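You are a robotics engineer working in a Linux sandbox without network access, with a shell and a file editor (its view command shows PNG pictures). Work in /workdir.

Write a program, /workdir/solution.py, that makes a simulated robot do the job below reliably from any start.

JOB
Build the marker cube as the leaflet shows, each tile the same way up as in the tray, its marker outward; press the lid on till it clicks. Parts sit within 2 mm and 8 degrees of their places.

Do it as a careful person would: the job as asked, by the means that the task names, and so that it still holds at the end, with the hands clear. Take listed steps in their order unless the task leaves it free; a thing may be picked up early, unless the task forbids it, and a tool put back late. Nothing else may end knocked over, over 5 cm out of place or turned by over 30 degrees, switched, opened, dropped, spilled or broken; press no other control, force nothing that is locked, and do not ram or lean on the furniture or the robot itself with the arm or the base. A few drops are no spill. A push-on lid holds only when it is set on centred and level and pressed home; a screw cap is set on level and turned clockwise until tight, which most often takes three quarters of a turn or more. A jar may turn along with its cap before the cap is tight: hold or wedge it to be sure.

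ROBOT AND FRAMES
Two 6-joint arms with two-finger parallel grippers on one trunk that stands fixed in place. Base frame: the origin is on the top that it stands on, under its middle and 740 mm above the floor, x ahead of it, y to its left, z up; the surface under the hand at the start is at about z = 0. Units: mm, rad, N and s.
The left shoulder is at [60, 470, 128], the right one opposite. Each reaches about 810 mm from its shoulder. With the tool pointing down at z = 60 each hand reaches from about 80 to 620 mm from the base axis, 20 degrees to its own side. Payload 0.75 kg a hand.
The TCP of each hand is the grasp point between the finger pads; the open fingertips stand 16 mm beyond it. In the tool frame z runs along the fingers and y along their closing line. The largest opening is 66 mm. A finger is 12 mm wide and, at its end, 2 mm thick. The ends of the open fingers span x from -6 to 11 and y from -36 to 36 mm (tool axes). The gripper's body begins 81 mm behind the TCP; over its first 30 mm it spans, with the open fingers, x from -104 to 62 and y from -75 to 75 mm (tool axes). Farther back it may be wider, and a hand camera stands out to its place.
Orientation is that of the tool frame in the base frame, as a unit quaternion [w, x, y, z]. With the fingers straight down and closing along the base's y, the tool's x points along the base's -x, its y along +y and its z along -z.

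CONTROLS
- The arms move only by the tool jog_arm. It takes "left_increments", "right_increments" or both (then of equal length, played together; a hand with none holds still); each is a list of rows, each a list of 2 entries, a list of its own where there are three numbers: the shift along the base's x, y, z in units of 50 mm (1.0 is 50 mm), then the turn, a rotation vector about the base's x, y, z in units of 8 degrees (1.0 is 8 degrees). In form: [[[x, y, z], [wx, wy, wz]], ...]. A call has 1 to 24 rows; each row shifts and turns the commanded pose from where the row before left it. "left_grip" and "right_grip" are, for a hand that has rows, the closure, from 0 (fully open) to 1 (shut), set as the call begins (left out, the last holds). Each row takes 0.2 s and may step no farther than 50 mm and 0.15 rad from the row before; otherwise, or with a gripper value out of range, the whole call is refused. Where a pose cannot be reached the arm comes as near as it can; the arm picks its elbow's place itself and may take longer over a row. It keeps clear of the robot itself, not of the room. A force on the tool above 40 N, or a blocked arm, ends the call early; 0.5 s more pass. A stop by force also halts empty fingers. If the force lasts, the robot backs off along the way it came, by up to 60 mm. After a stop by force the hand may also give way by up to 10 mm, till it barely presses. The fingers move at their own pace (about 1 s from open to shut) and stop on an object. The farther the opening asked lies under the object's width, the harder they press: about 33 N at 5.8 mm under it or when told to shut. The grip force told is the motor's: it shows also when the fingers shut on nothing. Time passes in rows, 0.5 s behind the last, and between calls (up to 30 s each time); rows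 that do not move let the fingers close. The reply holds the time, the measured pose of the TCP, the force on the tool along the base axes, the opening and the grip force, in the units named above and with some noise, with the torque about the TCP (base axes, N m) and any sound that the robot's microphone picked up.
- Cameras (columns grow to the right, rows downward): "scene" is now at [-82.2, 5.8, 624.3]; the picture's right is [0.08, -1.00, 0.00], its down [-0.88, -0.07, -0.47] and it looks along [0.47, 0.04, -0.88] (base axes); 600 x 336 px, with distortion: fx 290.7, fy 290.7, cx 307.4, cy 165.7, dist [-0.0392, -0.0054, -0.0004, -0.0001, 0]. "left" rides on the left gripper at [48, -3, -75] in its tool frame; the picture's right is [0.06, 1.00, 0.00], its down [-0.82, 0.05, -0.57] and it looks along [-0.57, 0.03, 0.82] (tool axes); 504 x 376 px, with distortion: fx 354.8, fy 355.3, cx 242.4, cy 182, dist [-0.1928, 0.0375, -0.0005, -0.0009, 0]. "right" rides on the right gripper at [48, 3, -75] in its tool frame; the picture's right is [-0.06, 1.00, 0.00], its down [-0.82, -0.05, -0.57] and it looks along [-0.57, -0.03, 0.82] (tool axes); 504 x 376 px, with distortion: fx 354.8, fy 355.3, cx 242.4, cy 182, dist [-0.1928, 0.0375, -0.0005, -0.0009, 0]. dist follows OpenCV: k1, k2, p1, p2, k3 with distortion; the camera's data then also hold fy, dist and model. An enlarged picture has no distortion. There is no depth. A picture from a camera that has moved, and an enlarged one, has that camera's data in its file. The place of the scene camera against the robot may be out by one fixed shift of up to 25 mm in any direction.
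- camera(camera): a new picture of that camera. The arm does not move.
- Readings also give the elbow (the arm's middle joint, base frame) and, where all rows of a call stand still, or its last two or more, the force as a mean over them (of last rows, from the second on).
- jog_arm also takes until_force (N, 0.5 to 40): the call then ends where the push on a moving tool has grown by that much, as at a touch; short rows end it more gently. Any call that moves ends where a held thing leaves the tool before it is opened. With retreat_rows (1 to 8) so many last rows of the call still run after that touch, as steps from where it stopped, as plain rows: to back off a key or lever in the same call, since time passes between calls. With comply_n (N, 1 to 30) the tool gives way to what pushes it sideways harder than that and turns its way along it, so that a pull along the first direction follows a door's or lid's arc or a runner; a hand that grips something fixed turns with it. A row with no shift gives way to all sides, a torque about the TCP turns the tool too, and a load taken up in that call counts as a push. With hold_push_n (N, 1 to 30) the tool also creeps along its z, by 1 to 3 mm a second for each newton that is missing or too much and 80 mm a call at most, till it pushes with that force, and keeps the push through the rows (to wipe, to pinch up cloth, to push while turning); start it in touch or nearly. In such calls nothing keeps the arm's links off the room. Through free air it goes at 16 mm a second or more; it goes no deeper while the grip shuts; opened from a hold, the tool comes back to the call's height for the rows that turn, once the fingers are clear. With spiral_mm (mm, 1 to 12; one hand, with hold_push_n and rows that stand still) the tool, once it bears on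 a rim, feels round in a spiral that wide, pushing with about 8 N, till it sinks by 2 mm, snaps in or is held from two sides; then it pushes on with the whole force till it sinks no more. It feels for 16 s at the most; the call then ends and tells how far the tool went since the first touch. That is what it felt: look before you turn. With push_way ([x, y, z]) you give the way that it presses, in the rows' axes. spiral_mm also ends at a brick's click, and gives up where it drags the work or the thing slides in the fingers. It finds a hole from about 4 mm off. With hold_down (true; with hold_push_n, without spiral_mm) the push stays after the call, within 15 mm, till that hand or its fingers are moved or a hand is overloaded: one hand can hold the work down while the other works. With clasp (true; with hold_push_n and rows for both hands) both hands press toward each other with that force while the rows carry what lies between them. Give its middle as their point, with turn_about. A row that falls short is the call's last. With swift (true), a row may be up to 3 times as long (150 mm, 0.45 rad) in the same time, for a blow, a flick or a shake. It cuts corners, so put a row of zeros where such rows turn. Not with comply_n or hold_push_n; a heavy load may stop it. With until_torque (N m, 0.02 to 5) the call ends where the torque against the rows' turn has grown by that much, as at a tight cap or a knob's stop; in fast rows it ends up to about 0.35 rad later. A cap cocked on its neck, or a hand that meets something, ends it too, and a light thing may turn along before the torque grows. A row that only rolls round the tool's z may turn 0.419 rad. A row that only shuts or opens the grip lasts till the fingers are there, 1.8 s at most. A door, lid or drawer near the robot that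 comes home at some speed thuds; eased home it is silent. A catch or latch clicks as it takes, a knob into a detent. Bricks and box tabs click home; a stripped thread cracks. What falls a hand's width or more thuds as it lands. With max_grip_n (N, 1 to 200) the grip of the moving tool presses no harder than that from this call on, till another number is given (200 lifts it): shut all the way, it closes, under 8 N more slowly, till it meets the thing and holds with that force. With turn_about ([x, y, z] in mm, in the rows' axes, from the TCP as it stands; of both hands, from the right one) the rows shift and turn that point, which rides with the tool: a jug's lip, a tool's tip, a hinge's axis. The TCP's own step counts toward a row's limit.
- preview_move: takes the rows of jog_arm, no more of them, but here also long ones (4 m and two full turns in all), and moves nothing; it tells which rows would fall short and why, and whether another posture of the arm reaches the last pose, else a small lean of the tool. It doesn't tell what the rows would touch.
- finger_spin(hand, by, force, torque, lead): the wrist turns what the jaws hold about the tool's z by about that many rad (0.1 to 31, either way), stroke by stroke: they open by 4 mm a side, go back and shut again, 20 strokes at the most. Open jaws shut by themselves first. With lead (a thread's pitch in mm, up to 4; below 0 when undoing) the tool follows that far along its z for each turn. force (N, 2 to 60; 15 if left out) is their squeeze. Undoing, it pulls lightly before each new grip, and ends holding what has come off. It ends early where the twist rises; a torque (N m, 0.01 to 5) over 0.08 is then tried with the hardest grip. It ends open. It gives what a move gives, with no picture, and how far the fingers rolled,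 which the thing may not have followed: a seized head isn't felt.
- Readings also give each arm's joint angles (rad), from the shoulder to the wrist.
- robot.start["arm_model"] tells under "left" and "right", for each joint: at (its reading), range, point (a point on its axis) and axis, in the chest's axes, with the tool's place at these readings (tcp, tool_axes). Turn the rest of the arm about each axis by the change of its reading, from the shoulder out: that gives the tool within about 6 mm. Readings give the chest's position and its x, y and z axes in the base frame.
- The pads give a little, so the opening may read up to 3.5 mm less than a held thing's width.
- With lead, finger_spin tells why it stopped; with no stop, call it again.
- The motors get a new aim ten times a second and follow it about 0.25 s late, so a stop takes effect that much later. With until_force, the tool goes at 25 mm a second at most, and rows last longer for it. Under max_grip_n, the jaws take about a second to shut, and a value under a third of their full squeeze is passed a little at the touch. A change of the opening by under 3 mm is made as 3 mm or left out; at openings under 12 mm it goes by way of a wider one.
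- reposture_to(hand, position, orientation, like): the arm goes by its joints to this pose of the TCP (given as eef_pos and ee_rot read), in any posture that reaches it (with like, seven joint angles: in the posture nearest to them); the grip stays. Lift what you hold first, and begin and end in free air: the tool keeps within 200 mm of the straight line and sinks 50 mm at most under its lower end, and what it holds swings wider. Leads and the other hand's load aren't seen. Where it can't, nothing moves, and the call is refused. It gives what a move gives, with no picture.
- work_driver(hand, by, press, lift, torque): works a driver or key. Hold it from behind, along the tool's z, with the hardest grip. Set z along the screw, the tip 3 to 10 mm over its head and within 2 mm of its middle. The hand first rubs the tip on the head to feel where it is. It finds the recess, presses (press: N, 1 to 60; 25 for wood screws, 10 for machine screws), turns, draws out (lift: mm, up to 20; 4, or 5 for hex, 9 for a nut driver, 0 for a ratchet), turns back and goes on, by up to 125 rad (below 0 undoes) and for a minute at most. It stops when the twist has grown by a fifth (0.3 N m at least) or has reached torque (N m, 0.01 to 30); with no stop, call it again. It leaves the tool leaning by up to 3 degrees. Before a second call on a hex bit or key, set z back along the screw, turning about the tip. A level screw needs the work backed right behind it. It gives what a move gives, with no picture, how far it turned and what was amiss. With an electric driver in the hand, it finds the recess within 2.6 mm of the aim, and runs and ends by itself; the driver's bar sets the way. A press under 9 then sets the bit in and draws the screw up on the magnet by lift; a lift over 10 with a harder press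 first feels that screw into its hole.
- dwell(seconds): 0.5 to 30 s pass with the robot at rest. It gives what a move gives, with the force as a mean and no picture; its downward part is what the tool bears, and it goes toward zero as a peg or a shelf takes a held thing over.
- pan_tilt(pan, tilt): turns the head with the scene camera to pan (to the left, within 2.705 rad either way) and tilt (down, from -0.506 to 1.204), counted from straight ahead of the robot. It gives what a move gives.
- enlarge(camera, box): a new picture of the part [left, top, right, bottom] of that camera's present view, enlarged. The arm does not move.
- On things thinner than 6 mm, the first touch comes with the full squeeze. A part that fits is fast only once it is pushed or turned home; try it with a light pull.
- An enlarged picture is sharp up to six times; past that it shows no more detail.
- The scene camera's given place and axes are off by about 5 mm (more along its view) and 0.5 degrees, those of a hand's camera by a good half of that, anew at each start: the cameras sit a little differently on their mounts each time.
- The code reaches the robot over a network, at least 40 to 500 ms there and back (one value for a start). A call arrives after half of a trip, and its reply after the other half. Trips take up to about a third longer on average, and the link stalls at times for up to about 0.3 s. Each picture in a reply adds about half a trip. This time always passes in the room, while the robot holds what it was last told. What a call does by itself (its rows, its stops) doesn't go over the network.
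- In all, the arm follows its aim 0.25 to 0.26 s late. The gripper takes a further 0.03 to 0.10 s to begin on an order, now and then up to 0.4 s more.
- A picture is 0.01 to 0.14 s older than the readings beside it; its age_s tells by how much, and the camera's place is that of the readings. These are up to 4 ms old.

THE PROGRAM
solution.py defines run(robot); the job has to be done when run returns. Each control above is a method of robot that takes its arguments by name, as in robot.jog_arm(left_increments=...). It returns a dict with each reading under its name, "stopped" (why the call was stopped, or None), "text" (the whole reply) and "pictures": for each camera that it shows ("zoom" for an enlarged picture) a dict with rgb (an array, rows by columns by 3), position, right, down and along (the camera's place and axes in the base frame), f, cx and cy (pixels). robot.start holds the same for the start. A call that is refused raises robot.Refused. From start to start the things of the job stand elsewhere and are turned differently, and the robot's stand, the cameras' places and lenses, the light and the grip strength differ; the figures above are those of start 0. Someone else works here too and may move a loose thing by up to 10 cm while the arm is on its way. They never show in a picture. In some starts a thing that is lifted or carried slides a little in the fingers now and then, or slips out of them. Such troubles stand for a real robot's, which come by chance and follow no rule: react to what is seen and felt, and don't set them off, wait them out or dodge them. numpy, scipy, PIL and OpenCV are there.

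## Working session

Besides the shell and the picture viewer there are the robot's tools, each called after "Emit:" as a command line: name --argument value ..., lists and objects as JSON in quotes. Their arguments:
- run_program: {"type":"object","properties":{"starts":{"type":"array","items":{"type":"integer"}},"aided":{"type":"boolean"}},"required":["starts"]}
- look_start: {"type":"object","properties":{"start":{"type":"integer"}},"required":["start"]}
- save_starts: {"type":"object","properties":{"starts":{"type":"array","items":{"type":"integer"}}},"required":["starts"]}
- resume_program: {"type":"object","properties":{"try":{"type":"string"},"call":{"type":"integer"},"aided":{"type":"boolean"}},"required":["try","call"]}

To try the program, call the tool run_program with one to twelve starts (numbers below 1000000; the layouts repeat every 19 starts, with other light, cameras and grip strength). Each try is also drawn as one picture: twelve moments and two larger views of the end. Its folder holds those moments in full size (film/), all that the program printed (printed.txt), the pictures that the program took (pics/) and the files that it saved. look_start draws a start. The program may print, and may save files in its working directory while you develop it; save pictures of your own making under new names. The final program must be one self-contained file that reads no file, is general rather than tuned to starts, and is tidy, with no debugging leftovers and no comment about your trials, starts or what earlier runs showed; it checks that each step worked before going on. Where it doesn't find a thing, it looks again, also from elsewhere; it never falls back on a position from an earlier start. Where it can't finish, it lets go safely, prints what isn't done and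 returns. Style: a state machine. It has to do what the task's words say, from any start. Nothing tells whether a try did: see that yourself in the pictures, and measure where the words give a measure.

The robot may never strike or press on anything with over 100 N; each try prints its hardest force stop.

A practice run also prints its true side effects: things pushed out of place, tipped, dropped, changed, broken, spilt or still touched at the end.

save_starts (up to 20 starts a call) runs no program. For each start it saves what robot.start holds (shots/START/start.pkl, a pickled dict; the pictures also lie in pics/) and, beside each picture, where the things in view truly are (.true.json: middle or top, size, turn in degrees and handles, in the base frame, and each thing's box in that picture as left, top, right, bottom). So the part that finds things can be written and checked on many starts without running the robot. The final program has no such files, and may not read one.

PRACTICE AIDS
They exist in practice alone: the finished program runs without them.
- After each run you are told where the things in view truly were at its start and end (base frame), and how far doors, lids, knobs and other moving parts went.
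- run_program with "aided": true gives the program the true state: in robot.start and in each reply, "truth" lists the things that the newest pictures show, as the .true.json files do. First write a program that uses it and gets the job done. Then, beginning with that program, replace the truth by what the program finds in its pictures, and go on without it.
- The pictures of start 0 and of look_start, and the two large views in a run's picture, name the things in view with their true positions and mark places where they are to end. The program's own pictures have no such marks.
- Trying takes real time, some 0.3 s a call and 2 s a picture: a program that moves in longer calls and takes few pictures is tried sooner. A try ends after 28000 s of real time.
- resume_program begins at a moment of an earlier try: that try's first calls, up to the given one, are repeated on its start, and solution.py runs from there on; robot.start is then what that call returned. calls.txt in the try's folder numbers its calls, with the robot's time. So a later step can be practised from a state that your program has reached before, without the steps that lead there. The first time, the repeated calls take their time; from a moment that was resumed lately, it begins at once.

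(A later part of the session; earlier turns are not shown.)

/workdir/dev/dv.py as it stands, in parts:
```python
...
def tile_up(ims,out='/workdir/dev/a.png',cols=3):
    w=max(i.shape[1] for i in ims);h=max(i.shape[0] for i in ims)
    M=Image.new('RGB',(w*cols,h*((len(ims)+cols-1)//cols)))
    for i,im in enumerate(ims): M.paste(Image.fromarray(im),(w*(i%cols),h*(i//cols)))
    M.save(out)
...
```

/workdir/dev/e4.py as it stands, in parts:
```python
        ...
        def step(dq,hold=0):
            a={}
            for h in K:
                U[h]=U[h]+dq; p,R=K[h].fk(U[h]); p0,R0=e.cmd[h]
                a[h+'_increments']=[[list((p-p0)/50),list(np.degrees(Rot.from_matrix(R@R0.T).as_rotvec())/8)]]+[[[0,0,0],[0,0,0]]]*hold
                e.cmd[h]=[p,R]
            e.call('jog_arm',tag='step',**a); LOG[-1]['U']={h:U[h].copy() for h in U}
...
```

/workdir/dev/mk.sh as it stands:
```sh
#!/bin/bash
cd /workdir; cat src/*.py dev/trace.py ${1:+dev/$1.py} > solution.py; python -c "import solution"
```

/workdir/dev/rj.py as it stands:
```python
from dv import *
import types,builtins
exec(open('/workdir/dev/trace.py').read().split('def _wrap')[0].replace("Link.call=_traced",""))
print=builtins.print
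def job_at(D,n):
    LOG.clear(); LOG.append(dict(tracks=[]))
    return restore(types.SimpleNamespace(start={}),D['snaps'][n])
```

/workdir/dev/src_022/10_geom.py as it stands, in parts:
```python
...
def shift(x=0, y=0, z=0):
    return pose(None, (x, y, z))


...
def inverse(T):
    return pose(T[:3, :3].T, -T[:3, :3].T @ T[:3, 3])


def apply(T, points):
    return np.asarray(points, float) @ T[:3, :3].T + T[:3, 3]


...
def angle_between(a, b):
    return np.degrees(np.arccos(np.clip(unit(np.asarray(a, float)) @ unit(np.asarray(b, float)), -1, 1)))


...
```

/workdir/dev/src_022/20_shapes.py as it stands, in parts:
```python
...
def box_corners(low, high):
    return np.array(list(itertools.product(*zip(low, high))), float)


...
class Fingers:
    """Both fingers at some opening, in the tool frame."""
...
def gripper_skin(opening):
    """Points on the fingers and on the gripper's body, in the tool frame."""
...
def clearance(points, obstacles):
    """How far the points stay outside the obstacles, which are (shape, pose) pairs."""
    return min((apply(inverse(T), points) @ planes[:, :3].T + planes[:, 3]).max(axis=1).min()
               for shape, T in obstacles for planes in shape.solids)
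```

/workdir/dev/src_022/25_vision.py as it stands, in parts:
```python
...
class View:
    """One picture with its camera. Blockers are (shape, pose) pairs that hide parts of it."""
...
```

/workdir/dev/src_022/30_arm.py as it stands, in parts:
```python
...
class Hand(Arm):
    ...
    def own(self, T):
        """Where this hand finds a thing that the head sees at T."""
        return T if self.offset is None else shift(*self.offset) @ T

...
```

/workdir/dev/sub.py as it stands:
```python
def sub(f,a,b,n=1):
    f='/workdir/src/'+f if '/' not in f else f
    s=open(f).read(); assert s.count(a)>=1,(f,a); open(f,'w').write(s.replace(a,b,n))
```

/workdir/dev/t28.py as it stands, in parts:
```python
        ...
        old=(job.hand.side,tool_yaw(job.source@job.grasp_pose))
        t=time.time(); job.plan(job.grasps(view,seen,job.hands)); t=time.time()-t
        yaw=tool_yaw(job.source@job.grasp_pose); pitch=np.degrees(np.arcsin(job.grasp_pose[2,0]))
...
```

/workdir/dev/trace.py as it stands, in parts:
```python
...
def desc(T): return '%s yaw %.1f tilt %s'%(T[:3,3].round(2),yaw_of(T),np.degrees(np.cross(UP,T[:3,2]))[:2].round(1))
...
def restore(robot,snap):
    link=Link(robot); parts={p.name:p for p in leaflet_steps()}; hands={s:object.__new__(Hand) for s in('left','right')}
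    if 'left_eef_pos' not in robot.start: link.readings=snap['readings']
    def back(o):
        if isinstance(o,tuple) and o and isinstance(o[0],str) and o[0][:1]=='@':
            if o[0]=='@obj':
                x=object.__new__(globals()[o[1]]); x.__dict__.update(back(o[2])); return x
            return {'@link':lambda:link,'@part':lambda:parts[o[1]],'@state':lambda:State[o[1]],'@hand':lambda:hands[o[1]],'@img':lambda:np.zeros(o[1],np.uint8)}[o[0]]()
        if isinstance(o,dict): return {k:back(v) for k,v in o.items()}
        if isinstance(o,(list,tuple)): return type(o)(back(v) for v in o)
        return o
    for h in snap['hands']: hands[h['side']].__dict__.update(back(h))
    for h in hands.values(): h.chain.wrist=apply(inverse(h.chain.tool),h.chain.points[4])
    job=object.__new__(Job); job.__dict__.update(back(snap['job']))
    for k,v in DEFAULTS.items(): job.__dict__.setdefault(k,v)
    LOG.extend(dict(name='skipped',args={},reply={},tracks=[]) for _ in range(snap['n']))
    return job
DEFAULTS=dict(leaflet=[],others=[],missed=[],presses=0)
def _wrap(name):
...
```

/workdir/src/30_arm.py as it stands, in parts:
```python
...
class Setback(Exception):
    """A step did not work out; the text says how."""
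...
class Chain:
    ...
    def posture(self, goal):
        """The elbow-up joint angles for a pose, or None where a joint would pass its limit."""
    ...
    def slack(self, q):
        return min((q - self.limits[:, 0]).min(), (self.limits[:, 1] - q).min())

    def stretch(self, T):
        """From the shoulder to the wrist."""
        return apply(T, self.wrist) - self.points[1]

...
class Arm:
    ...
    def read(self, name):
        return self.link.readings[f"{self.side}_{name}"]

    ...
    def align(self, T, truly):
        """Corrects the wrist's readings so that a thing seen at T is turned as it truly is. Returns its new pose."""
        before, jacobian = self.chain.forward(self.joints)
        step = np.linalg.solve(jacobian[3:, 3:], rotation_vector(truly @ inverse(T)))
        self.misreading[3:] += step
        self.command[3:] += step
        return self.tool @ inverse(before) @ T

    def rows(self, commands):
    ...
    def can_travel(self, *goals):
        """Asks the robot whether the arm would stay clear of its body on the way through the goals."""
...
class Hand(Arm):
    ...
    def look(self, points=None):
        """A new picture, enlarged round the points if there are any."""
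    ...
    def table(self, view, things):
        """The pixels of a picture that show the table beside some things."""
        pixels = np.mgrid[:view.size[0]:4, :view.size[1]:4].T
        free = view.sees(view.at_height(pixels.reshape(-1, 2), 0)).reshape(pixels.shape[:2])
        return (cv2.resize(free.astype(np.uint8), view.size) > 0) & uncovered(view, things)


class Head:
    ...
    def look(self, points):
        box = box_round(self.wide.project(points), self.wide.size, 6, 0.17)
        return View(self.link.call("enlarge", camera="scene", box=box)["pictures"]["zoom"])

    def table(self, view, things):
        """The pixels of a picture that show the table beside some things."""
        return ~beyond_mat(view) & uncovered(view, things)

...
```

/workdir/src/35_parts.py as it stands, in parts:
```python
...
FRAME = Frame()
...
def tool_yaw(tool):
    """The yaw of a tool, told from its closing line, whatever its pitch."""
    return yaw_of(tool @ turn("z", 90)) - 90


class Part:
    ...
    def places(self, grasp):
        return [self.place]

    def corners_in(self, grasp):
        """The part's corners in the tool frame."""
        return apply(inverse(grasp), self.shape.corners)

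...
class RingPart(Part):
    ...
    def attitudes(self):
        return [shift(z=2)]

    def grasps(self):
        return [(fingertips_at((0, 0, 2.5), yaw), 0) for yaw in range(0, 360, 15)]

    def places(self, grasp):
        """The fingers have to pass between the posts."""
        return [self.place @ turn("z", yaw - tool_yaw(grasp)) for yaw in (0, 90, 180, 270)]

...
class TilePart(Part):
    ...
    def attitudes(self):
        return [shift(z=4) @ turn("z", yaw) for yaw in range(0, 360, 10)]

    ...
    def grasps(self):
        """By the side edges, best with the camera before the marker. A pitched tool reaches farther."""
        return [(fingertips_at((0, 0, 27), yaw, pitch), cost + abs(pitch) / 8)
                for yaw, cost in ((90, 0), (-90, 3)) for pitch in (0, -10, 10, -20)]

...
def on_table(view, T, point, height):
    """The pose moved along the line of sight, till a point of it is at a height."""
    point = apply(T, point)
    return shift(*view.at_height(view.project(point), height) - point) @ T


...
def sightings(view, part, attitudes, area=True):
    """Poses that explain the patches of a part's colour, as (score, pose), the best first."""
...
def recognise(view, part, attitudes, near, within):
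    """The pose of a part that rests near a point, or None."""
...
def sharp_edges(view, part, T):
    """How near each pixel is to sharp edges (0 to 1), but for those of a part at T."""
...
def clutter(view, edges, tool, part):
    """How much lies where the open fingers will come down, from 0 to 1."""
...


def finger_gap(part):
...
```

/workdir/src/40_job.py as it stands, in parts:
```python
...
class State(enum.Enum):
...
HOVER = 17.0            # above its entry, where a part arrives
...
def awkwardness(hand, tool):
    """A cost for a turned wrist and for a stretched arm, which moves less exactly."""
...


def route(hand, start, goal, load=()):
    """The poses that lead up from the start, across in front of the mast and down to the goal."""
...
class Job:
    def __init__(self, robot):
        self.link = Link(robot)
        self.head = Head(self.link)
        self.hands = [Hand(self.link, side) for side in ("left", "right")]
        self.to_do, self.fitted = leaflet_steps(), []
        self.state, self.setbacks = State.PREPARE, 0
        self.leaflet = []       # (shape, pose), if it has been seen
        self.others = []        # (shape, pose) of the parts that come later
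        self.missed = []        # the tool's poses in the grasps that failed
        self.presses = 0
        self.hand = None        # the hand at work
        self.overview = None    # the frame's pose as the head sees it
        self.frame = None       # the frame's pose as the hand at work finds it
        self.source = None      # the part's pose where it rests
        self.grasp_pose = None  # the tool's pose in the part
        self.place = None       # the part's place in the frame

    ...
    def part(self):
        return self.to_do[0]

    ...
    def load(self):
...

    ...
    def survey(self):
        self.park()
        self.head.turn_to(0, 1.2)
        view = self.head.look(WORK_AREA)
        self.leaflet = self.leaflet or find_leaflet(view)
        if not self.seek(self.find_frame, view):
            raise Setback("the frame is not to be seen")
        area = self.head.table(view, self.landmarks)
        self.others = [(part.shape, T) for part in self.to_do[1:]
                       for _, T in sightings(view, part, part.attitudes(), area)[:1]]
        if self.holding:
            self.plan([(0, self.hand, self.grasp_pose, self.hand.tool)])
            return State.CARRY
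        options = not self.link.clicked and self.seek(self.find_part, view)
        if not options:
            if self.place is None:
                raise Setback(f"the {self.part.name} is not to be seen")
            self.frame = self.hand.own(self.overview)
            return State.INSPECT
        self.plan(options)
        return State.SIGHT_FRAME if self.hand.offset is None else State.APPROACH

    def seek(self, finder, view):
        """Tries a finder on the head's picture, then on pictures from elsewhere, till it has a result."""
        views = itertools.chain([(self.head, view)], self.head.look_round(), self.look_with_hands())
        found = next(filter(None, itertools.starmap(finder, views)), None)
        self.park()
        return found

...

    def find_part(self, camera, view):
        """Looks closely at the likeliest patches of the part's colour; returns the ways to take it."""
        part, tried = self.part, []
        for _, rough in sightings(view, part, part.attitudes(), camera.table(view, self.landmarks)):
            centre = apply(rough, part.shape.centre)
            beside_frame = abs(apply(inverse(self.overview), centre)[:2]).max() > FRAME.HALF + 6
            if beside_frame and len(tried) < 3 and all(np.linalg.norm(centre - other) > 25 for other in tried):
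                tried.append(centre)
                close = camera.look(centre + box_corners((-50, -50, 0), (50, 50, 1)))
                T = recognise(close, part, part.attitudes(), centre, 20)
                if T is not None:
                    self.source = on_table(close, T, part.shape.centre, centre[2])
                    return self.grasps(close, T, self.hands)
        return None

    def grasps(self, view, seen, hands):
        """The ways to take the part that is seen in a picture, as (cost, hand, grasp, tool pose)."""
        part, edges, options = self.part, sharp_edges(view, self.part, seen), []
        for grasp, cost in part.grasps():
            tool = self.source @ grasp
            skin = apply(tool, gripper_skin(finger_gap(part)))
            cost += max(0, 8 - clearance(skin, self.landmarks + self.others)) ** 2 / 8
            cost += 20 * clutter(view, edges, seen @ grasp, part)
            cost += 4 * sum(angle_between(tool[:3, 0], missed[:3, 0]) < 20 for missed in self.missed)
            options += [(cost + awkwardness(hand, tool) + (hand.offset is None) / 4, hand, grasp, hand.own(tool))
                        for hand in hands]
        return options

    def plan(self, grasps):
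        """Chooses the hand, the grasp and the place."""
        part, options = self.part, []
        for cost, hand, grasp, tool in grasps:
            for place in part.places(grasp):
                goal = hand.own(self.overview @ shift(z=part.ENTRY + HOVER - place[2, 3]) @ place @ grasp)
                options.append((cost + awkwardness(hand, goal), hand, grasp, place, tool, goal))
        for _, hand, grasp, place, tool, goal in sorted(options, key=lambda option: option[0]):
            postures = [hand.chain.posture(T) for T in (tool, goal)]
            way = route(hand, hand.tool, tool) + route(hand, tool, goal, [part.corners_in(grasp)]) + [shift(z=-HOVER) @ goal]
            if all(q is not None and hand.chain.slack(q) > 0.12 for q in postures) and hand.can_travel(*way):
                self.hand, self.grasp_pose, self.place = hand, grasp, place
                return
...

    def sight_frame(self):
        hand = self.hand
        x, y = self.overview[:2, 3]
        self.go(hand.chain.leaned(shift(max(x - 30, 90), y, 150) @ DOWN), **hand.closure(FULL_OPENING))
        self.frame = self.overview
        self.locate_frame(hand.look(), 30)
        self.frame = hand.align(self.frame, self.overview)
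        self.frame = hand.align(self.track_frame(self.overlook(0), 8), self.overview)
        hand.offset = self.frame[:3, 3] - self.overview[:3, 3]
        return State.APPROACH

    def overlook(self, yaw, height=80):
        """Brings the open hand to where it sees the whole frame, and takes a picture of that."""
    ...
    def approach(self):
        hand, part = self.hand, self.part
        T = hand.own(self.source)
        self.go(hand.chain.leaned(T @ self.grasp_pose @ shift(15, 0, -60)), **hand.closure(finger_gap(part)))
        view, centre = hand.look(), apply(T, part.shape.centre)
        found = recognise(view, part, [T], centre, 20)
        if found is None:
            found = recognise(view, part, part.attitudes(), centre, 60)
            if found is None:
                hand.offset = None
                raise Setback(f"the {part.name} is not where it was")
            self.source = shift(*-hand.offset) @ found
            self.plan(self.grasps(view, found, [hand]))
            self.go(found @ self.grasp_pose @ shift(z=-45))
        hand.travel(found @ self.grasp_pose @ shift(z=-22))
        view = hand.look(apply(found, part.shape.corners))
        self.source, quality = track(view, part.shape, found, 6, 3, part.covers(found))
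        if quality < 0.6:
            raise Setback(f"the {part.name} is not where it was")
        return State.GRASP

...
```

View /workdir/dev/a.png

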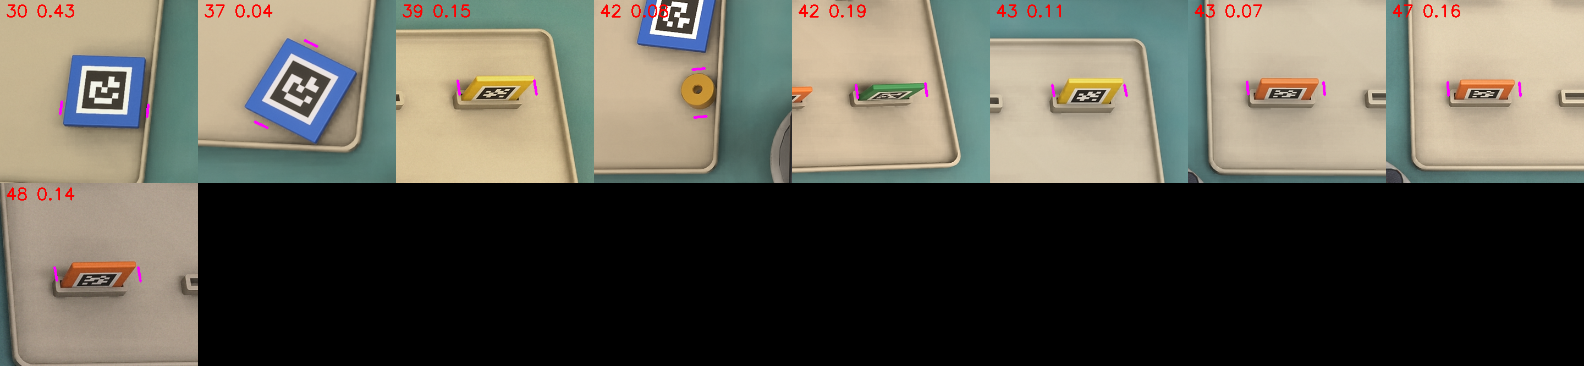

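```bash
cd /workdir/dev; cat > t29.py <<'E'
from rj import *
D=load('/workdir/runs/021_start30')
n=[n for n,s in D['snaps'].items() if s['job']['state'][1]=='APPROACH'][-1]
k=max(i for i in range(n) if D['log'][i]['name']=='enlarge'); L=D['log'][k]
job=job_at(D,n); part=job.part; view=View(L['reply']['pictures']['zoom'])
seen=recognise(view,part,part.attitudes(),apply(job.source,part.shape.centre),20); print(desc(job.source),desc(job.overview))
for cost,hand,grasp,tool in job.grasps(view,seen,job.hands):
    goal=hand.own(job.overview@shift(z=part.ENTRY+HOVER-50)@part.place@grasp)
    qs=[hand.chain.posture(T) for T in (tool,goal)]
    print(hand.side,'%.0f %.0f'%(tool_yaw(tool),tool_yaw(goal)),apply(grasp,Fingers.TIP),'cost %.1f %.1f'%(cost,awkwardness(hand,goal)),'cl %.2f'%clutter(view,sharp_edges(view,part,seen),seen@grasp,part),[None if q is None else round(hand.chain.slack(q),2) for q in qs])
for i in range(n,n+12):
    r=D['log'][i]['last']; print(i+1,D['log'][i]['name'],r['left_eef_pos'],r['left_gripper_width'],r['left_wrist_force'])
ims=[D['log'][i]['reply']['pictures'] for i in range(k,n+14) if D['log'][i]['reply'].get('pictures')]
tile_up([list(p.values())[0]['rgb'] for p in ims],cols=3)
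E
python t29.py
```

```text
[127.64 144.04  10.  ] yaw 88.3 tilt [ 0.9 -0.5] [222.68   8.31   0.  ] yaw -74.7 tilt [0. 0.]
left 88 -75 [-13.   0.  -2.] cost 0.7 1.1 cl 0.00 [np.float64(0.09), np.float64(0.75)]
right 88 -75 [-13.   0.  -2.] cost 8.8 1.7 cl 0.00 [None, np.float64(0.47)]
left 88 -75 [-13.    0.    1.5] cost 1.7 1.1 cl 0.00 [np.float64(0.09), np.float64(0.75)]
right 88 -75 [-13.    0.    1.5] cost 9.9 1.7 cl 0.00 [None, np.float64(0.47)]
left -182 15 [ -0. -13.  -2.] cost 10.0 0.8 cl 0.42 [np.float64(1.01), np.float64(0.72)]
right -182 15 [ -0. -13.  -2.] cost 19.9 0.9 cl 0.42 [None, np.float64(0.69)]
left -182 15 [ -0.  -13.    1.5] cost 11.0 0.8 cl 0.42 [np.float64(1.01), np.float64(0.72)]
right -182 15 [ -0.  -13.    1.5] cost 21.0 0.9 cl 0.42 [None, np.float64(0.69)]
left -92 -255 [13. -0. -2.] cost 0.8 1.7 cl 0.00 [np.float64(0.96), None]
right -92 -255 [13. -0. -2.] cost 12.3 1.6 cl 0.00 [None, np.float64(0.7)]
left -92 -255 [13.  -0.   1.5] cost 1.8 1.8 cl 0.00 [np.float64(0.97), None]
right -92 -255 [13.  -0.   1.5] cost 13.4 1.6 cl 0.00 [None, np.float64(0.7)]
left -2 -165 [ 0. 13. -2.] cost 8.6 2.1 cl 0.43 [np.float64(0.99), np.float64(0.72)]
right -2 -165 [ 0. 13. -2.] cost 18.2 2.4 cl 0.43 [None, np.float64(0.65)]
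left -2 -165 [ 0.  13.   1.5] cost 9.5 2.1 cl 0.42 [np.float64(1.0), np.float64(0.72)]
right -2 -165 [ 0.  13.   1.5] cost 19.2 2.4 cl 0.42 [None, np.float64(0.65)]
219 jog_arm [89.7, 141.6, 84.3] 66.0 [2.9, -13.9, -1.3]
220 camera [89.7, 141.6, 84.3] 66.0 [2.9, -13.9, -1.3]
221 jog_arm [107.2, 135.5, 49.2] 66.0 [-0.3, -3.2, 7.5]
222 enlarge [107.2, 135.5, 49.2] 66.0 [-0.3, -3.2, 7.5]
223 jog_arm [107.0, 134.6, 28.9] 65.7 [2.4, -2.5, 10.5]
224 jog_arm [107.0, 134.5, 28.8] 65.6 [1.2, 0.9, 13.0]
225 jog_arm [107.0, 134.4, 28.8] 65.5 [-1.2, 7.7, 13.1]
226 jog_arm [107.0, 134.3, 28.8] 65.5 [-0.5, 7.7, 15.2]
227 jog_arm [107.1, 134.2, 28.7] 65.6 [-1.3, 7.9, 17.5]
228 jog_arm [107.1, 134.1, 28.7] 65.5 [0.0, 2.5, 23.0]
229 jog_arm [106.8, 131.5, 28.6] 55.1 [0.0, 3.6, 16.5]
230 jog_arm [106.9, 132.4, 39.7] 55.0 [-0.1, 0.3, -10.9]
```

View /workdir/dev/a.png

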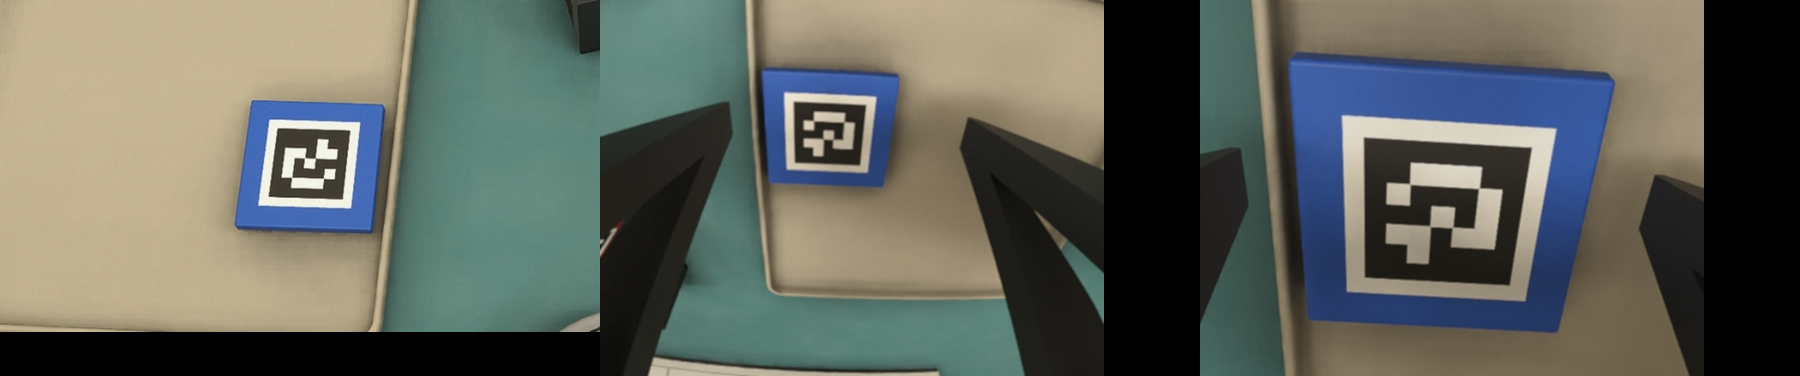

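```bash
cd /workdir/dev; cat > e.py <<'E'
from sub import sub
sub('30_arm.py','''        self.command[3:] += step
''','''        self.command[3:] += step
        self.chain.limits[3:] += step[:, None]
''')
s=open('/workdir/src/40_job.py').read()
a=s.index('    def find_part(self'); b=s.index('    def sight_frame(self')
s=s[:a]+'''    def find_part(self, camera, view):
        """Looks closely at the likeliest patches of the part's colour."""
        part, tried = self.part, []
        for _, rough in sightings(view, part, part.attitudes(), camera.table(view, self.landmarks)):
            centre = apply(rough, part.shape.centre)
            beside_frame = abs(apply(inverse(self.overview), centre)[:2]).max() > FRAME.HALF + 6
            if beside_frame and len(tried) < 3 and all(np.linalg.norm(centre - other) > 25 for other in tried):
                tried.append(centre)
                close = camera.look(centre + box_corners((-50, -50, 0), (50, 50, 1)))
                T = recognise(close, part, part.attitudes(), centre, 20)
                if T is not None:
                    self.source = on_table(close, T, part.shape.centre, centre[2])
                    self.rate_grasps(close, T)
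                    return True
        return False

    def rate_grasps(self, view, seen):
        """Rates the grasps by what is in the fingers' way; the part is seen at that pose in the picture."""
        part, edges, self.grasps = self.part, sharp_edges(view, self.part, seen), []
        for grasp, cost in part.grasps():
            tool = self.source @ grasp
            room = clearance(apply(tool, gripper_skin(finger_gap(part))), self.landmarks + self.others)
            low = np.interp(apply(tool, Fingers.TIP)[2], (9, 20), (1, 0))
            tried = sum(angle_between(tool[:3, 0], missed[:3, 0]) < 20 for missed in self.missed)
            cost += max(0, 8 - room) ** 2 / 8 + 20 * low * clutter(view, edges, seen @ grasp, part) + 4 * tried
            self.grasps.append((grasp, cost))

    def plan(self, hands):
        """Chooses the hand, the grasp and the place."""
        part, options = self.part, []
        for hand, (grasp, cost) in itertools.product(hands, [(self.grasp_pose, 0)] if self.holding else self.grasps):
            tool = hand.tool if self.holding else hand.own(self.source @ grasp)
            cost += awkwardness(hand, tool) + (hand.offset is None) / 4
            for place in part.places(grasp):
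                goal = hand.own(self.overview @ shift(z=part.ENTRY + HOVER - place[2, 3]) @ place @ grasp)
                options.append((cost + awkwardness(hand, goal), hand, grasp, place, tool, goal))
        for _, hand, grasp, place, tool, goal in sorted(options, key=lambda option: option[0]):
            way = route(hand, hand.tool, tool) + route(hand, tool, goal, [part.corners_in(grasp)])
            if hand.chain.has_play(tool) and hand.chain.has_play(goal) and hand.can_travel(*way, shift(z=-HOVER) @ goal):
                self.hand, self.grasp_pose, self.place = hand, grasp, place
                return
        raise Setback(f"no hand can bring the {part.name} to its place")

'''+s[b:]
open('/workdir/src/40_job.py','w').write(s)
sub('40_job.py','''            self.plan([(0, self.hand, self.grasp_pose, self.hand.tool)])
            return State.CARRY
        options = not self.link.clicked and self.seek(self.find_part, view)
        if not options:
''','''            self.plan([self.hand])
            return State.CARRY
        if self.link.clicked or not self.seek(self.find_part, view):
''')
sub('40_job.py','''        self.plan(options)
''','''        self.plan(self.hands)
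''')
sub('40_job.py','''        hand.offset = self.frame[:3, 3] - self.overview[:3, 3]
        return State.APPROACH
''','''        hand.offset = self.frame[:3, 3] - self.overview[:3, 3]
        self.plan([hand])
        return State.APPROACH
''')
sub('40_job.py','''            self.plan(self.grasps(view, found, [hand]))
''','''            self.rate_grasps(view, found)
            self.plan([hand])
''')
sub('40_job.py','''        self.missed = [] ''','''        self.grasps = []        # (grasp, cost) for the part where it rests
        self.missed = [] ''')
sub('40_job.py','''        found = next(filter(None, itertools.starmap(finder, views)), None)
''','''        found = any(itertools.starmap(finder, views))
''')
sub('40_job.py','till it has a result."""','till it succeeds."""')
sub('30_arm.py','''    def stretch(self, T):''','''    def has_play(self, T):
        """Whether a pose is reached with room to spare for corrections."""
        q = self.posture(T)
        return q is not None and self.slack(q) > 0.07

    def stretch(self, T):''')
E
python e.py; sed -i 's/job.plan(job.grasps(view,seen,job.hands))/job.rate_grasps(view,seen); job.plan(job.hands)/' t28.py
python - <<'E'
from sub import sub
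sub('/workdir/dev/trace.py',"    for h in hands.values(): h.chain.wrist=apply(inverse(h.chain.tool),h.chain.points[4])\n","    for h in hands.values():\n        if not hasattr(h.chain,'wrist'): h.chain.wrist=apply(inverse(h.chain.tool),h.chain.points[4]); h.chain.limits+=h.misreading[:,None]\n")
sub('/workdir/dev/trace.py',"DEFAULTS=dict(","DEFAULTS=dict(grasps=[],")
E
python t28.py 021_start3 022
```

```text
30 11 lid l-2->l88 p0 cl0.00 c46
31 12 ora r-180->r-0 p0 cl0.10 c55
32 13 
33 14 
34 15 
35 16 
36 17 
37 18 lid l-26->l-116 p0 cl0.04 c67
38 0 
39 1 yel r-0->r-0 p0 cl0.15 c65
40 2 
41 3 
42 4 bra l-9->l-84 p0 cl0.08 c6 | gre r1->r1 p0 cl0.19 c22
43 5 yel r-0->r-0 p10 cl0.11 c68 | ora r-1->l-1 p0 cl0.08 c72
44 6 
45 7 ora r-178->r2 p0 cl0.14 c54
46 8 
47 9 ora r-0->r-0 p0 cl0.16 c46
48 10 
```

```bash
cd /workdir; dev/mk.sh
```

```text
(no output)
```

Emit:
run_program --starts '[39,42,43,49,50,51,52,53,54,55,56,57]'

```text
start 39: the program ran to its end; ended at 422 s after 235 calls; force stops 0; side effects: none; picture: runs/023_start39/film.png
truly, at the start (base frame, mm): cube frame middle [154.0, -27.0, 25.0], turned -72.0 degrees; brass ballast middle [63.0, 128.0, 11.0], turned -56.0 degrees; rubber damper middle [43.0, 232.0, 9.0], turned -90.0 degrees; motion sensor middle [135.0, 232.0, 9.0], turned -90.0 degrees; red marker tile middle [140.0, -148.0, 26.0], turned -90.0 degrees; green marker tile middle [50.0, -232.0, 26.0], turned -90.0 degrees; yellow marker tile middle [140.0, -232.0, 26.0], turned -90.0 degrees; orange marker tile middle [50.0, -148.0, 26.0], turned -90.0 degrees; cube lid middle [149.0, 134.0, 11.0], turned 60.0 degrees; marker cube leaflet middle [415.0, -55.0, 133.0], turned -96.0 degrees; cube core tray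 middle [95.0, 190.0, 6.0], turned -90.0 degrees; marker tile tray middle [95.0, -190.0, 7.0], turned -90.0 degrees
truly, at the end (base frame, mm): cube frame middle [153.0, -24.0, 25.0], turned -71.0 degrees; brass ballast middle [153.0, -23.0, 13.0], turned 11.0 degrees; rubber damper middle [153.0, -23.0, 25.0], turned -75.0 degrees; red marker tile middle [131.0, -31.0, 28.0], turned -71.0 degrees; yellow marker tile middle [176.0, -16.0, 28.0], turned 109.0 degrees; cube lid middle [153.0, -24.0, 50.0], turned -70.0 degrees; cube core tray middle [95.0, 190.0, 6.0], turned -90.0 degrees; marker tile tray middle [95.0, -189.0, 7.0], turned -90.0 degrees; marker cube leaflet middle [415.0, -55.0, 133.0], turned -96.0 degrees
the cube is built

start 42: the program ran to its end; ended at 335 s after 251 calls; force stops 0; side effects: none; picture: runs/023_start42/film.png
truly, at the start (base frame, mm): cube frame middle [95.0, -26.0, 25.0], turned -91.0 degrees; brass ballast middle [59.0, 111.0, 11.0], turned -44.0 degrees; rubber damper middle [43.0, 232.0, 9.0], turned -90.0 degrees; motion sensor middle [135.0, 232.0, 9.0], turned -90.0 degrees; red marker tile middle [130.0, -147.0, 26.0], turned -88.0 degrees; green marker tile middle [43.0, -234.0, 26.0], turned -88.0 degrees; yellow marker tile middle [133.0, -231.0, 26.0], turned -88.0 degrees; orange marker tile middle [40.0, -150.0, 26.0], turned -88.0 degrees; cube lid middle [122.0, 132.0, 11.0], turned -7.0 degrees; marker cube leaflet middle [360.0, -42.0, 133.0], turned -99.0 degrees; marker tile tray middle [86.0, -190.0, 7.0], turned -88.0 degrees; cube core tray middle [95.0, 190.0, 6.0], turned -90.0 degrees
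truly, at the end (base frame, mm): cube frame middle [94.0, -23.0, 25.0], turned -92.0 degrees; brass ballast middle [95.0, -23.0, 13.0], turned 46.0 degrees; rubber damper middle [94.0, -23.0, 25.0], turned -82.0 degrees; red marker tile middle [71.0, -22.0, 28.0], turned -92.0 degrees; cube lid middle [94.0, -23.0, 50.0], turned -91.0 degrees; cube core tray middle [95.0, 190.0, 6.0], turned -90.0 degrees; marker tile tray middle [86.0, -192.0, 7.0], turned -88.0 degrees; marker cube leaflet middle [360.0, -42.0, 133.0], turned -99.0 degrees
the cube is built

start 43: the program ran to its end; ended at 328 s after 234 calls; force stops 0; side effects: none; picture: runs/023_start43/film.png
truly, at the start (base frame, mm): cube frame middle [175.0, 78.0, 25.0], turned -86.0 degrees; brass ballast middle [98.0, 102.0, 7.0], turned -155.0 degrees; rubber damper middle [93.0, 282.0, 9.0], turned -90.0 degrees; motion sensor middle [185.0, 282.0, 9.0], turned -90.0 degrees; red marker tile middle [190.0, -98.0, 26.0], turned -90.0 degrees; green marker tile middle [100.0, -182.0, 26.0], turned -90.0 degrees; yellow marker tile middle [190.0, -182.0, 26.0], turned -90.0 degrees; orange marker tile middle [100.0, -98.0, 26.0], turned -90.0 degrees; cube lid middle [207.0, 197.0, 11.0], turned 45.0 degrees; marker cube leaflet middle [420.0, 1.0, 133.0], turned -92.0 degrees; marker tile tray middle [145.0, -140.0, 7.0], turned -90.0 degrees; cube core tray middle [145.0, 240.0, 6.0], turned -90.0 degrees
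truly, at the end (base frame, mm): cube frame middle [173.0, 78.0, 25.0], turned -86.0 degrees; brass ballast middle [173.0, 78.0, 13.0], turned -162.0 degrees; rubber damper middle [173.0, 78.0, 25.0], turned -89.0 degrees; red marker tile middle [149.0, 76.0, 28.0], turned -86.0 degrees; orange marker tile middle [171.0, 102.0, 28.0], turned -176.0 degrees; cube lid middle [173.0, 78.0, 50.0], turned -86.0 degrees; cube core tray middle [145.0, 240.0, 6.0], turned -90.0 degrees; marker tile tray middle [145.0, -141.0, 7.0], turned -90.0 degrees; marker cube leaflet middle [420.0, 1.0, 133.0], turned -92.0 degrees
the cube is built

start 49: the program ran to its end; ended at 414 s after 277 calls; force stops 0; side effects: none; picture: runs/023_start49/film.png
truly, at the start (base frame, mm): cube frame middle [211.0, 3.0, 25.0], turned -75.0 degrees; brass ballast middle [90.0, -22.0, 7.0], turned 57.0 degrees; rubber damper middle [95.0, 238.0, 9.0], turned -93.0 degrees; motion sensor middle [187.0, 234.0, 9.0], turned -93.0 degrees; red marker tile middle [205.0, -141.0, 26.0], turned -89.0 degrees; green marker tile middle [116.0, -227.0, 26.0], turned -89.0 degrees; yellow marker tile middle [206.0, -225.0, 26.0], turned -89.0 degrees; orange marker tile middle [115.0, -143.0, 26.0], turned -89.0 degrees; cube lid middle [118.0, 135.0, 11.0], turned 88.0 degrees; marker cube leaflet middle [463.0, 28.0, 133.0], turned -93.0 degrees; marker tile tray middle [160.0, -184.0, 7.0], turned -89.0 degrees; cube core tray middle [145.0, 194.0, 6.0], turned -93.0 degrees
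truly, at the end (base frame, mm): cube frame middle [210.0, 1.0, 25.0], turned -74.0 degrees; brass ballast middle [211.0, 1.0, 13.0], turned 78.0 degrees; rubber damper middle [210.0, 1.0, 25.0], turned -82.0 degrees; red marker tile middle [188.0, -5.0, 28.0], turned -74.0 degrees; orange marker tile middle [204.0, 24.0, 28.0], turned -164.0 degrees; cube lid middle [210.0, 1.0, 50.0], turned -74.0 degrees; cube core tray middle [145.0, 194.0, 6.0], turned -93.0 degrees; marker tile tray middle [160.0, -184.0, 7.0], turned -89.0 degrees; marker cube leaflet middle [463.0, 28.0, 133.0], turned -93.0 degrees
approach: the lid is not where it was
the cube is built

start 50: the program ran to its end; ended at 404 s after 253 calls; force stops 0; side effects: none; picture: runs/023_start50/film.png
truly, at the start (base frame, mm): cube frame middle [185.0, -18.0, 25.0], turned -95.0 degrees; brass ballast middle [116.0, 26.0, 7.0], turned -99.0 degrees; rubber damper middle [96.0, 234.0, 9.0], turned -92.0 degrees; motion sensor middle [188.0, 231.0, 9.0], turned -92.0 degrees; red marker tile middle [190.0, -148.0, 26.0], turned -90.0 degrees; green marker tile middle [100.0, -232.0, 26.0], turned -90.0 degrees; yellow marker tile middle [190.0, -232.0, 26.0], turned -90.0 degrees; orange marker tile middle [100.0, -148.0, 26.0], turned -90.0 degrees; cube lid middle [185.0, 151.0, 11.0], turned -92.0 degrees; marker cube leaflet middle [451.0, 59.0, 133.0], turned -87.0 degrees; cube core tray middle [147.0, 190.0, 6.0], turned -92.0 degrees; marker tile tray middle [145.0, -190.0, 7.0], turned -90.0 degrees
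truly, at the end (base frame, mm): cube frame middle [184.0, -18.0, 25.0], turned -97.0 degrees; brass ballast middle [184.0, -18.0, 13.0], turned -109.0 degrees; rubber damper middle [184.0, -18.0, 25.0], turned -92.0 degrees; red marker tile middle [161.0, -16.0, 28.0], turned -97.0 degrees; cube lid middle [184.0, -18.0, 50.0], turned -97.0 degrees; cube core tray middle [147.0, 190.0, 6.0], turned -92.0 degrees; marker tile tray middle [145.0, -191.0, 7.0], turned -90.0 degrees; marker cube leaflet middle [451.0, 59.0, 133.0], turned -87.0 degrees
the cube is built

start 51: the program ran to its end; ended at 338 s after 251 calls; force stops 0; side effects: none; picture: runs/023_start51/film.png
truly, at the start (base frame, mm): cube frame middle [200.0, 39.0, 25.0], turned -90.0 degrees; brass ballast middle [87.0, 44.0, 7.0], turned 4.0 degrees; rubber damper middle [101.0, 232.0, 9.0], turned -91.0 degrees; motion sensor middle [192.0, 230.0, 9.0], turned -91.0 degrees; red marker tile middle [191.0, -141.0, 26.0], turned -89.0 degrees; green marker tile middle [103.0, -226.0, 26.0], turned -89.0 degrees; yellow marker tile middle [193.0, -225.0, 26.0], turned -89.0 degrees; orange marker tile middle [101.0, -142.0, 26.0], turned -89.0 degrees; cube lid middle [191.0, 150.0, 11.0], turned -91.0 degrees; marker cube leaflet middle [395.0, -31.0, 133.0], turned -89.0 degrees; marker tile tray middle [147.0, -183.0, 7.0], turned -89.0 degrees; cube core tray middle [151.0, 189.0, 6.0], turned -91.0 degrees
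truly, at the end (base frame, mm): cube frame middle [199.0, 39.0, 25.0], turned -92.0 degrees; brass ballast middle [199.0, 40.0, 13.0], turned -2.0 degrees; red marker tile middle [176.0, 40.0, 28.0], turned -92.0 degrees; cube lid middle [199.0, 39.0, 50.0], turned -92.0 degrees; cube core tray middle [151.0, 189.0, 6.0], turned -91.0 degrees; marker tile tray middle [147.0, -184.0, 7.0], turned -89.0 degrees; marker cube leaflet middle [395.0, -31.0, 133.0], turned -89.0 degrees
the cube is built

start 52: the program ran to its end; ended at 375 s after 238 calls; force stops 0; side effects: none; picture: runs/023_start52/film.png
truly, at the start (base frame, mm): cube frame middle [101.0, 8.0, 25.0], turned -78.0 degrees; brass ballast middle [65.0, 156.0, 11.0], turned 67.0 degrees; rubber damper middle [61.0, 226.0, 9.0], turned -89.0 degrees; motion sensor middle [153.0, 227.0, 9.0], turned -89.0 degrees; red marker tile middle [150.0, -150.0, 26.0], turned -88.0 degrees; green marker tile middle [63.0, -237.0, 26.0], turned -88.0 degrees; yellow marker tile middle [153.0, -234.0, 26.0], turned -88.0 degrees; orange marker tile middle [60.0, -153.0, 26.0], turned -88.0 degrees; cube lid middle [155.0, 147.0, 11.0], turned -89.0 degrees; marker cube leaflet middle [418.0, -47.0, 133.0], turned -87.0 degrees; cube core tray middle [114.0, 185.0, 6.0], turned -89.0 degrees; marker tile tray middle [106.0, -193.0, 7.0], turned -88.0 degrees
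truly, at the end (base frame, mm): cube frame middle [100.0, 7.0, 25.0], turned -78.0 degrees; brass ballast middle [99.0, 8.0, 13.0], turned 81.0 degrees; rubber damper middle [100.0, 7.0, 25.0], turned -79.0 degrees; red marker tile middle [76.0, 3.0, 28.0], turned -78.0 degrees; cube lid middle [100.0, 7.0, 50.0], turned -78.0 degrees; cube core tray middle [114.0, 185.0, 6.0], turned -89.0 degrees; marker tile tray middle [106.0, -193.0, 7.0], turned -88.0 degrees; marker cube leaflet middle [418.0, -47.0, 133.0], turned -87.0 degrees
the cube is built

start 53: the program ran to its end; ended at 316 s after 254 calls; force stops 0; side effects: none; picture: runs/023_start53/film.png
truly, at the start (base frame, mm): cube frame middle [213.0, -20.0, 25.0], turned -78.0 degrees; brass ballast middle [65.0, 139.0, 11.0], turned -64.0 degrees; rubber damper middle [93.0, 232.0, 9.0], turned -90.0 degrees; motion sensor middle [185.0, 232.0, 9.0], turned -90.0 degrees; red marker tile middle [197.0, -145.0, 26.0], turned -90.0 degrees; green marker tile middle [108.0, -230.0, 26.0], turned -90.0 degrees; yellow marker tile middle [198.0, -229.0, 26.0], turned -90.0 degrees; orange marker tile middle [107.0, -146.0, 26.0], turned -90.0 degrees; cube lid middle [162.0, 142.0, 11.0], turned 99.0 degrees; marker cube leaflet middle [403.0, 5.0, 133.0], turned -88.0 degrees; marker tile tray middle [152.0, -187.0, 7.0], turned -90.0 degrees; cube core tray middle [145.0, 190.0, 6.0], turned -90.0 degrees
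truly, at the end (base frame, mm): cube frame middle [212.0, -19.0, 25.0], turned -78.0 degrees; brass ballast middle [212.0, -18.0, 13.0], turned -52.0 degrees; red marker tile middle [188.0, -24.0, 28.0], turned -78.0 degrees; cube lid middle [212.0, -19.0, 50.0], turned -78.0 degrees; cube core tray middle [145.0, 190.0, 6.0], turned -90.0 degrees; marker tile tray middle [152.0, -190.0, 7.0], turned -90.0 degrees; marker cube leaflet middle [403.0, 5.0, 133.0], turned -88.0 degrees
the cube is built

start 54: the program ran to its end; ended at 390 s after 246 calls; force stops 0; side effects: none; picture: runs/023_start54/film.png
truly, at the start (base frame, mm): cube frame middle [204.0, -13.0, 25.0], turned -72.0 degrees; brass ballast middle [110.0, 22.0, 7.0], turned 60.0 degrees; rubber damper middle [93.0, 232.0, 9.0], turned -90.0 degrees; motion sensor middle [185.0, 232.0, 9.0], turned -90.0 degrees; red marker tile middle [190.0, -148.0, 26.0], turned -90.0 degrees; green marker tile middle [100.0, -232.0, 26.0], turned -90.0 degrees; yellow marker tile middle [190.0, -232.0, 26.0], turned -90.0 degrees; orange marker tile middle [100.0, -148.0, 26.0], turned -90.0 degrees; cube lid middle [206.0, 160.0, 11.0], turned -77.0 degrees; marker cube leaflet middle [442.0, 6.0, 133.0], turned -108.0 degrees; cube core tray middle [145.0, 190.0, 6.0], turned -90.0 degrees; marker tile tray middle [145.0, -190.0, 7.0], turned -90.0 degrees
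truly, at the end (base frame, mm): cube frame middle [204.0, -15.0, 25.0], turned -71.0 degrees; brass ballast middle [204.0, -15.0, 13.0], turned 88.0 degrees; rubber damper middle [203.0, -15.0, 25.0], turned -71.0 degrees; red marker tile middle [181.0, -22.0, 28.0], turned -71.0 degrees; orange marker tile middle [196.0, 8.0, 28.0], turned -161.0 degrees; cube lid middle [204.0, -15.0, 50.0], turned -71.0 degrees; cube core tray middle [145.0, 190.0, 6.0], turned -90.0 degrees; marker tile tray middle [145.0, -191.0, 7.0], turned -90.0 degrees; marker cube leaflet middle [442.0, 6.0, 133.0], turned -108.0 degrees
the cube is built

start 55: the program ran to its end; ended at 411 s after 246 calls; force stops 0; side effects: none; picture: runs/023_start55/film.png
truly, at the start (base frame, mm): cube frame middle [171.0, 26.0, 25.0], turned -75.0 degrees; brass ballast middle [68.0, 168.0, 11.0], turned 71.0 degrees; rubber damper middle [93.0, 232.0, 9.0], turned -90.0 degrees; motion sensor middle [185.0, 232.0, 9.0], turned -90.0 degrees; red marker tile middle [190.0, -148.0, 26.0], turned -90.0 degrees; green marker tile middle [100.0, -232.0, 26.0], turned -90.0 degrees; yellow marker tile middle [190.0, -232.0, 26.0], turned -90.0 degrees; orange marker tile middle [100.0, -148.0, 26.0], turned -90.0 degrees; cube lid middle [196.0, 134.0, 11.0], turned -94.0 degrees; marker cube leaflet middle [416.0, -3.0, 133.0], turned -104.0 degrees; marker tile tray middle [145.0, -190.0, 7.0], turned -90.0 degrees; cube core tray middle [145.0, 190.0, 6.0], turned -90.0 degrees
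truly, at the end (base frame, mm): cube frame middle [169.0, 26.0, 25.0], turned -76.0 degrees; brass ballast middle [169.0, 26.0, 13.0], turned 86.0 degrees; rubber damper middle [169.0, 26.0, 25.0], turned -81.0 degrees; red marker tile middle [146.0, 20.0, 28.0], turned -76.0 degrees; orange marker tile middle [163.0, 50.0, 28.0], turned -166.0 degrees; cube lid middle [169.0, 26.0, 50.0], turned -76.0 degrees; marker tile tray middle [145.0, -192.0, 7.0], turned -89.0 degrees; cube core tray middle [145.0, 190.0, 6.0], turned -90.0 degrees; marker cube leaflet middle [416.0, -3.0, 133.0], turned -104.0 degrees
the cube is built

start 56: the program ran to its end; ended at 336 s after 271 calls; force stops 0; side effects: none; picture: runs/023_start56/film.png
truly, at the start (base frame, mm): cube frame middle [188.0, 13.0, 25.0], turned -57.0 degrees; brass ballast middle [100.0, 17.0, 7.0], turned 26.0 degrees; rubber damper middle [87.0, 238.0, 9.0], turned -92.0 degrees; motion sensor middle [179.0, 234.0, 9.0], turned -92.0 degrees; red marker tile middle [196.0, -150.0, 26.0], turned -89.0 degrees; green marker tile middle [107.0, -235.0, 26.0], turned -89.0 degrees; yellow marker tile middle [197.0, -234.0, 26.0], turned -89.0 degrees; orange marker tile middle [106.0, -151.0, 26.0], turned -89.0 degrees; cube lid middle [75.0, 144.0, 11.0], turned 64.0 degrees; marker cube leaflet middle [453.0, -55.0, 133.0], turned -79.0 degrees; cube core tray middle [137.0, 194.0, 6.0], turned -92.0 degrees; marker tile tray middle [152.0, -193.0, 7.0], turned -89.0 degrees
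truly, at the end (base frame, mm): cube frame middle [186.0, 15.0, 25.0], turned -59.0 degrees; brass ballast middle [186.0, 15.0, 13.0], turned 61.0 degrees; rubber damper middle [186.0, 15.0, 25.0], turned -59.0 degrees; motion sensor middle [186.0, 15.0, 34.0], turned -62.0 degrees; red marker tile middle [165.0, 3.0, 28.0], turned -59.0 degrees; green marker tile middle [198.0, -5.0, 28.0], turned 31.0 degrees; yellow marker tile middle [206.0, 28.0, 28.0], turned 121.0 degrees; cube lid middle [186.0, 15.0, 50.0], turned -59.0 degrees; cube core tray middle [137.0, 194.0, 6.0], turned -92.0 degrees; marker tile tray middle [152.0, -192.0, 7.0], turned -89.0 degrees; marker cube leaflet middle [453.0, -55.0, 133.0], turned -79.0 degrees
the cube is built

start 57: the program ran to its end; ended at 430 s after 303 calls; force stops 0; side effects: none; picture: runs/023_start57/film.png
truly, at the start (base frame, mm): cube frame middle [155.0, -29.0, 25.0], turned -120.0 degrees; brass ballast middle [132.0, 166.0, 11.0], turned -132.0 degrees; rubber damper middle [93.0, 232.0, 9.0], turned -90.0 degrees; motion sensor middle [185.0, 232.0, 9.0], turned -90.0 degrees; red marker tile middle [190.0, -148.0, 26.0], turned -90.0 degrees; green marker tile middle [100.0, -232.0, 26.0], turned -90.0 degrees; yellow marker tile middle [190.0, -232.0, 26.0], turned -90.0 degrees; orange marker tile middle [100.0, -148.0, 26.0], turned -90.0 degrees; cube lid middle [215.0, 140.0, 11.0], turned -172.0 degrees; marker cube leaflet middle [425.0, -43.0, 133.0], turned -102.0 degrees; marker tile tray middle [145.0, -190.0, 7.0], turned -90.0 degrees; cube core tray middle [145.0, 190.0, 6.0], turned -90.0 degrees
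truly, at the end (base frame, mm): cube frame middle [176.0, 50.0, 25.0], turned -116.0 degrees; brass ballast middle [176.0, 50.0, 13.0], turned -161.0 degrees; rubber damper middle [176.0, 50.0, 25.0], turned -117.0 degrees; red marker tile middle [154.0, 61.0, 28.0], turned -116.0 degrees; green marker tile middle [165.0, 29.0, 28.0], turned -26.0 degrees; cube lid middle [176.0, 50.0, 50.0], turned -116.0 degrees; marker tile tray middle [145.0, -191.0, 7.0], turned -90.0 degrees; cube core tray middle [145.0, 190.0, 6.0], turned -90.0 degrees; marker cube leaflet middle [425.0, -43.0, 133.0], turned -102.0 degrees
sight_frame: the frame is not where it was
the cube is built
```

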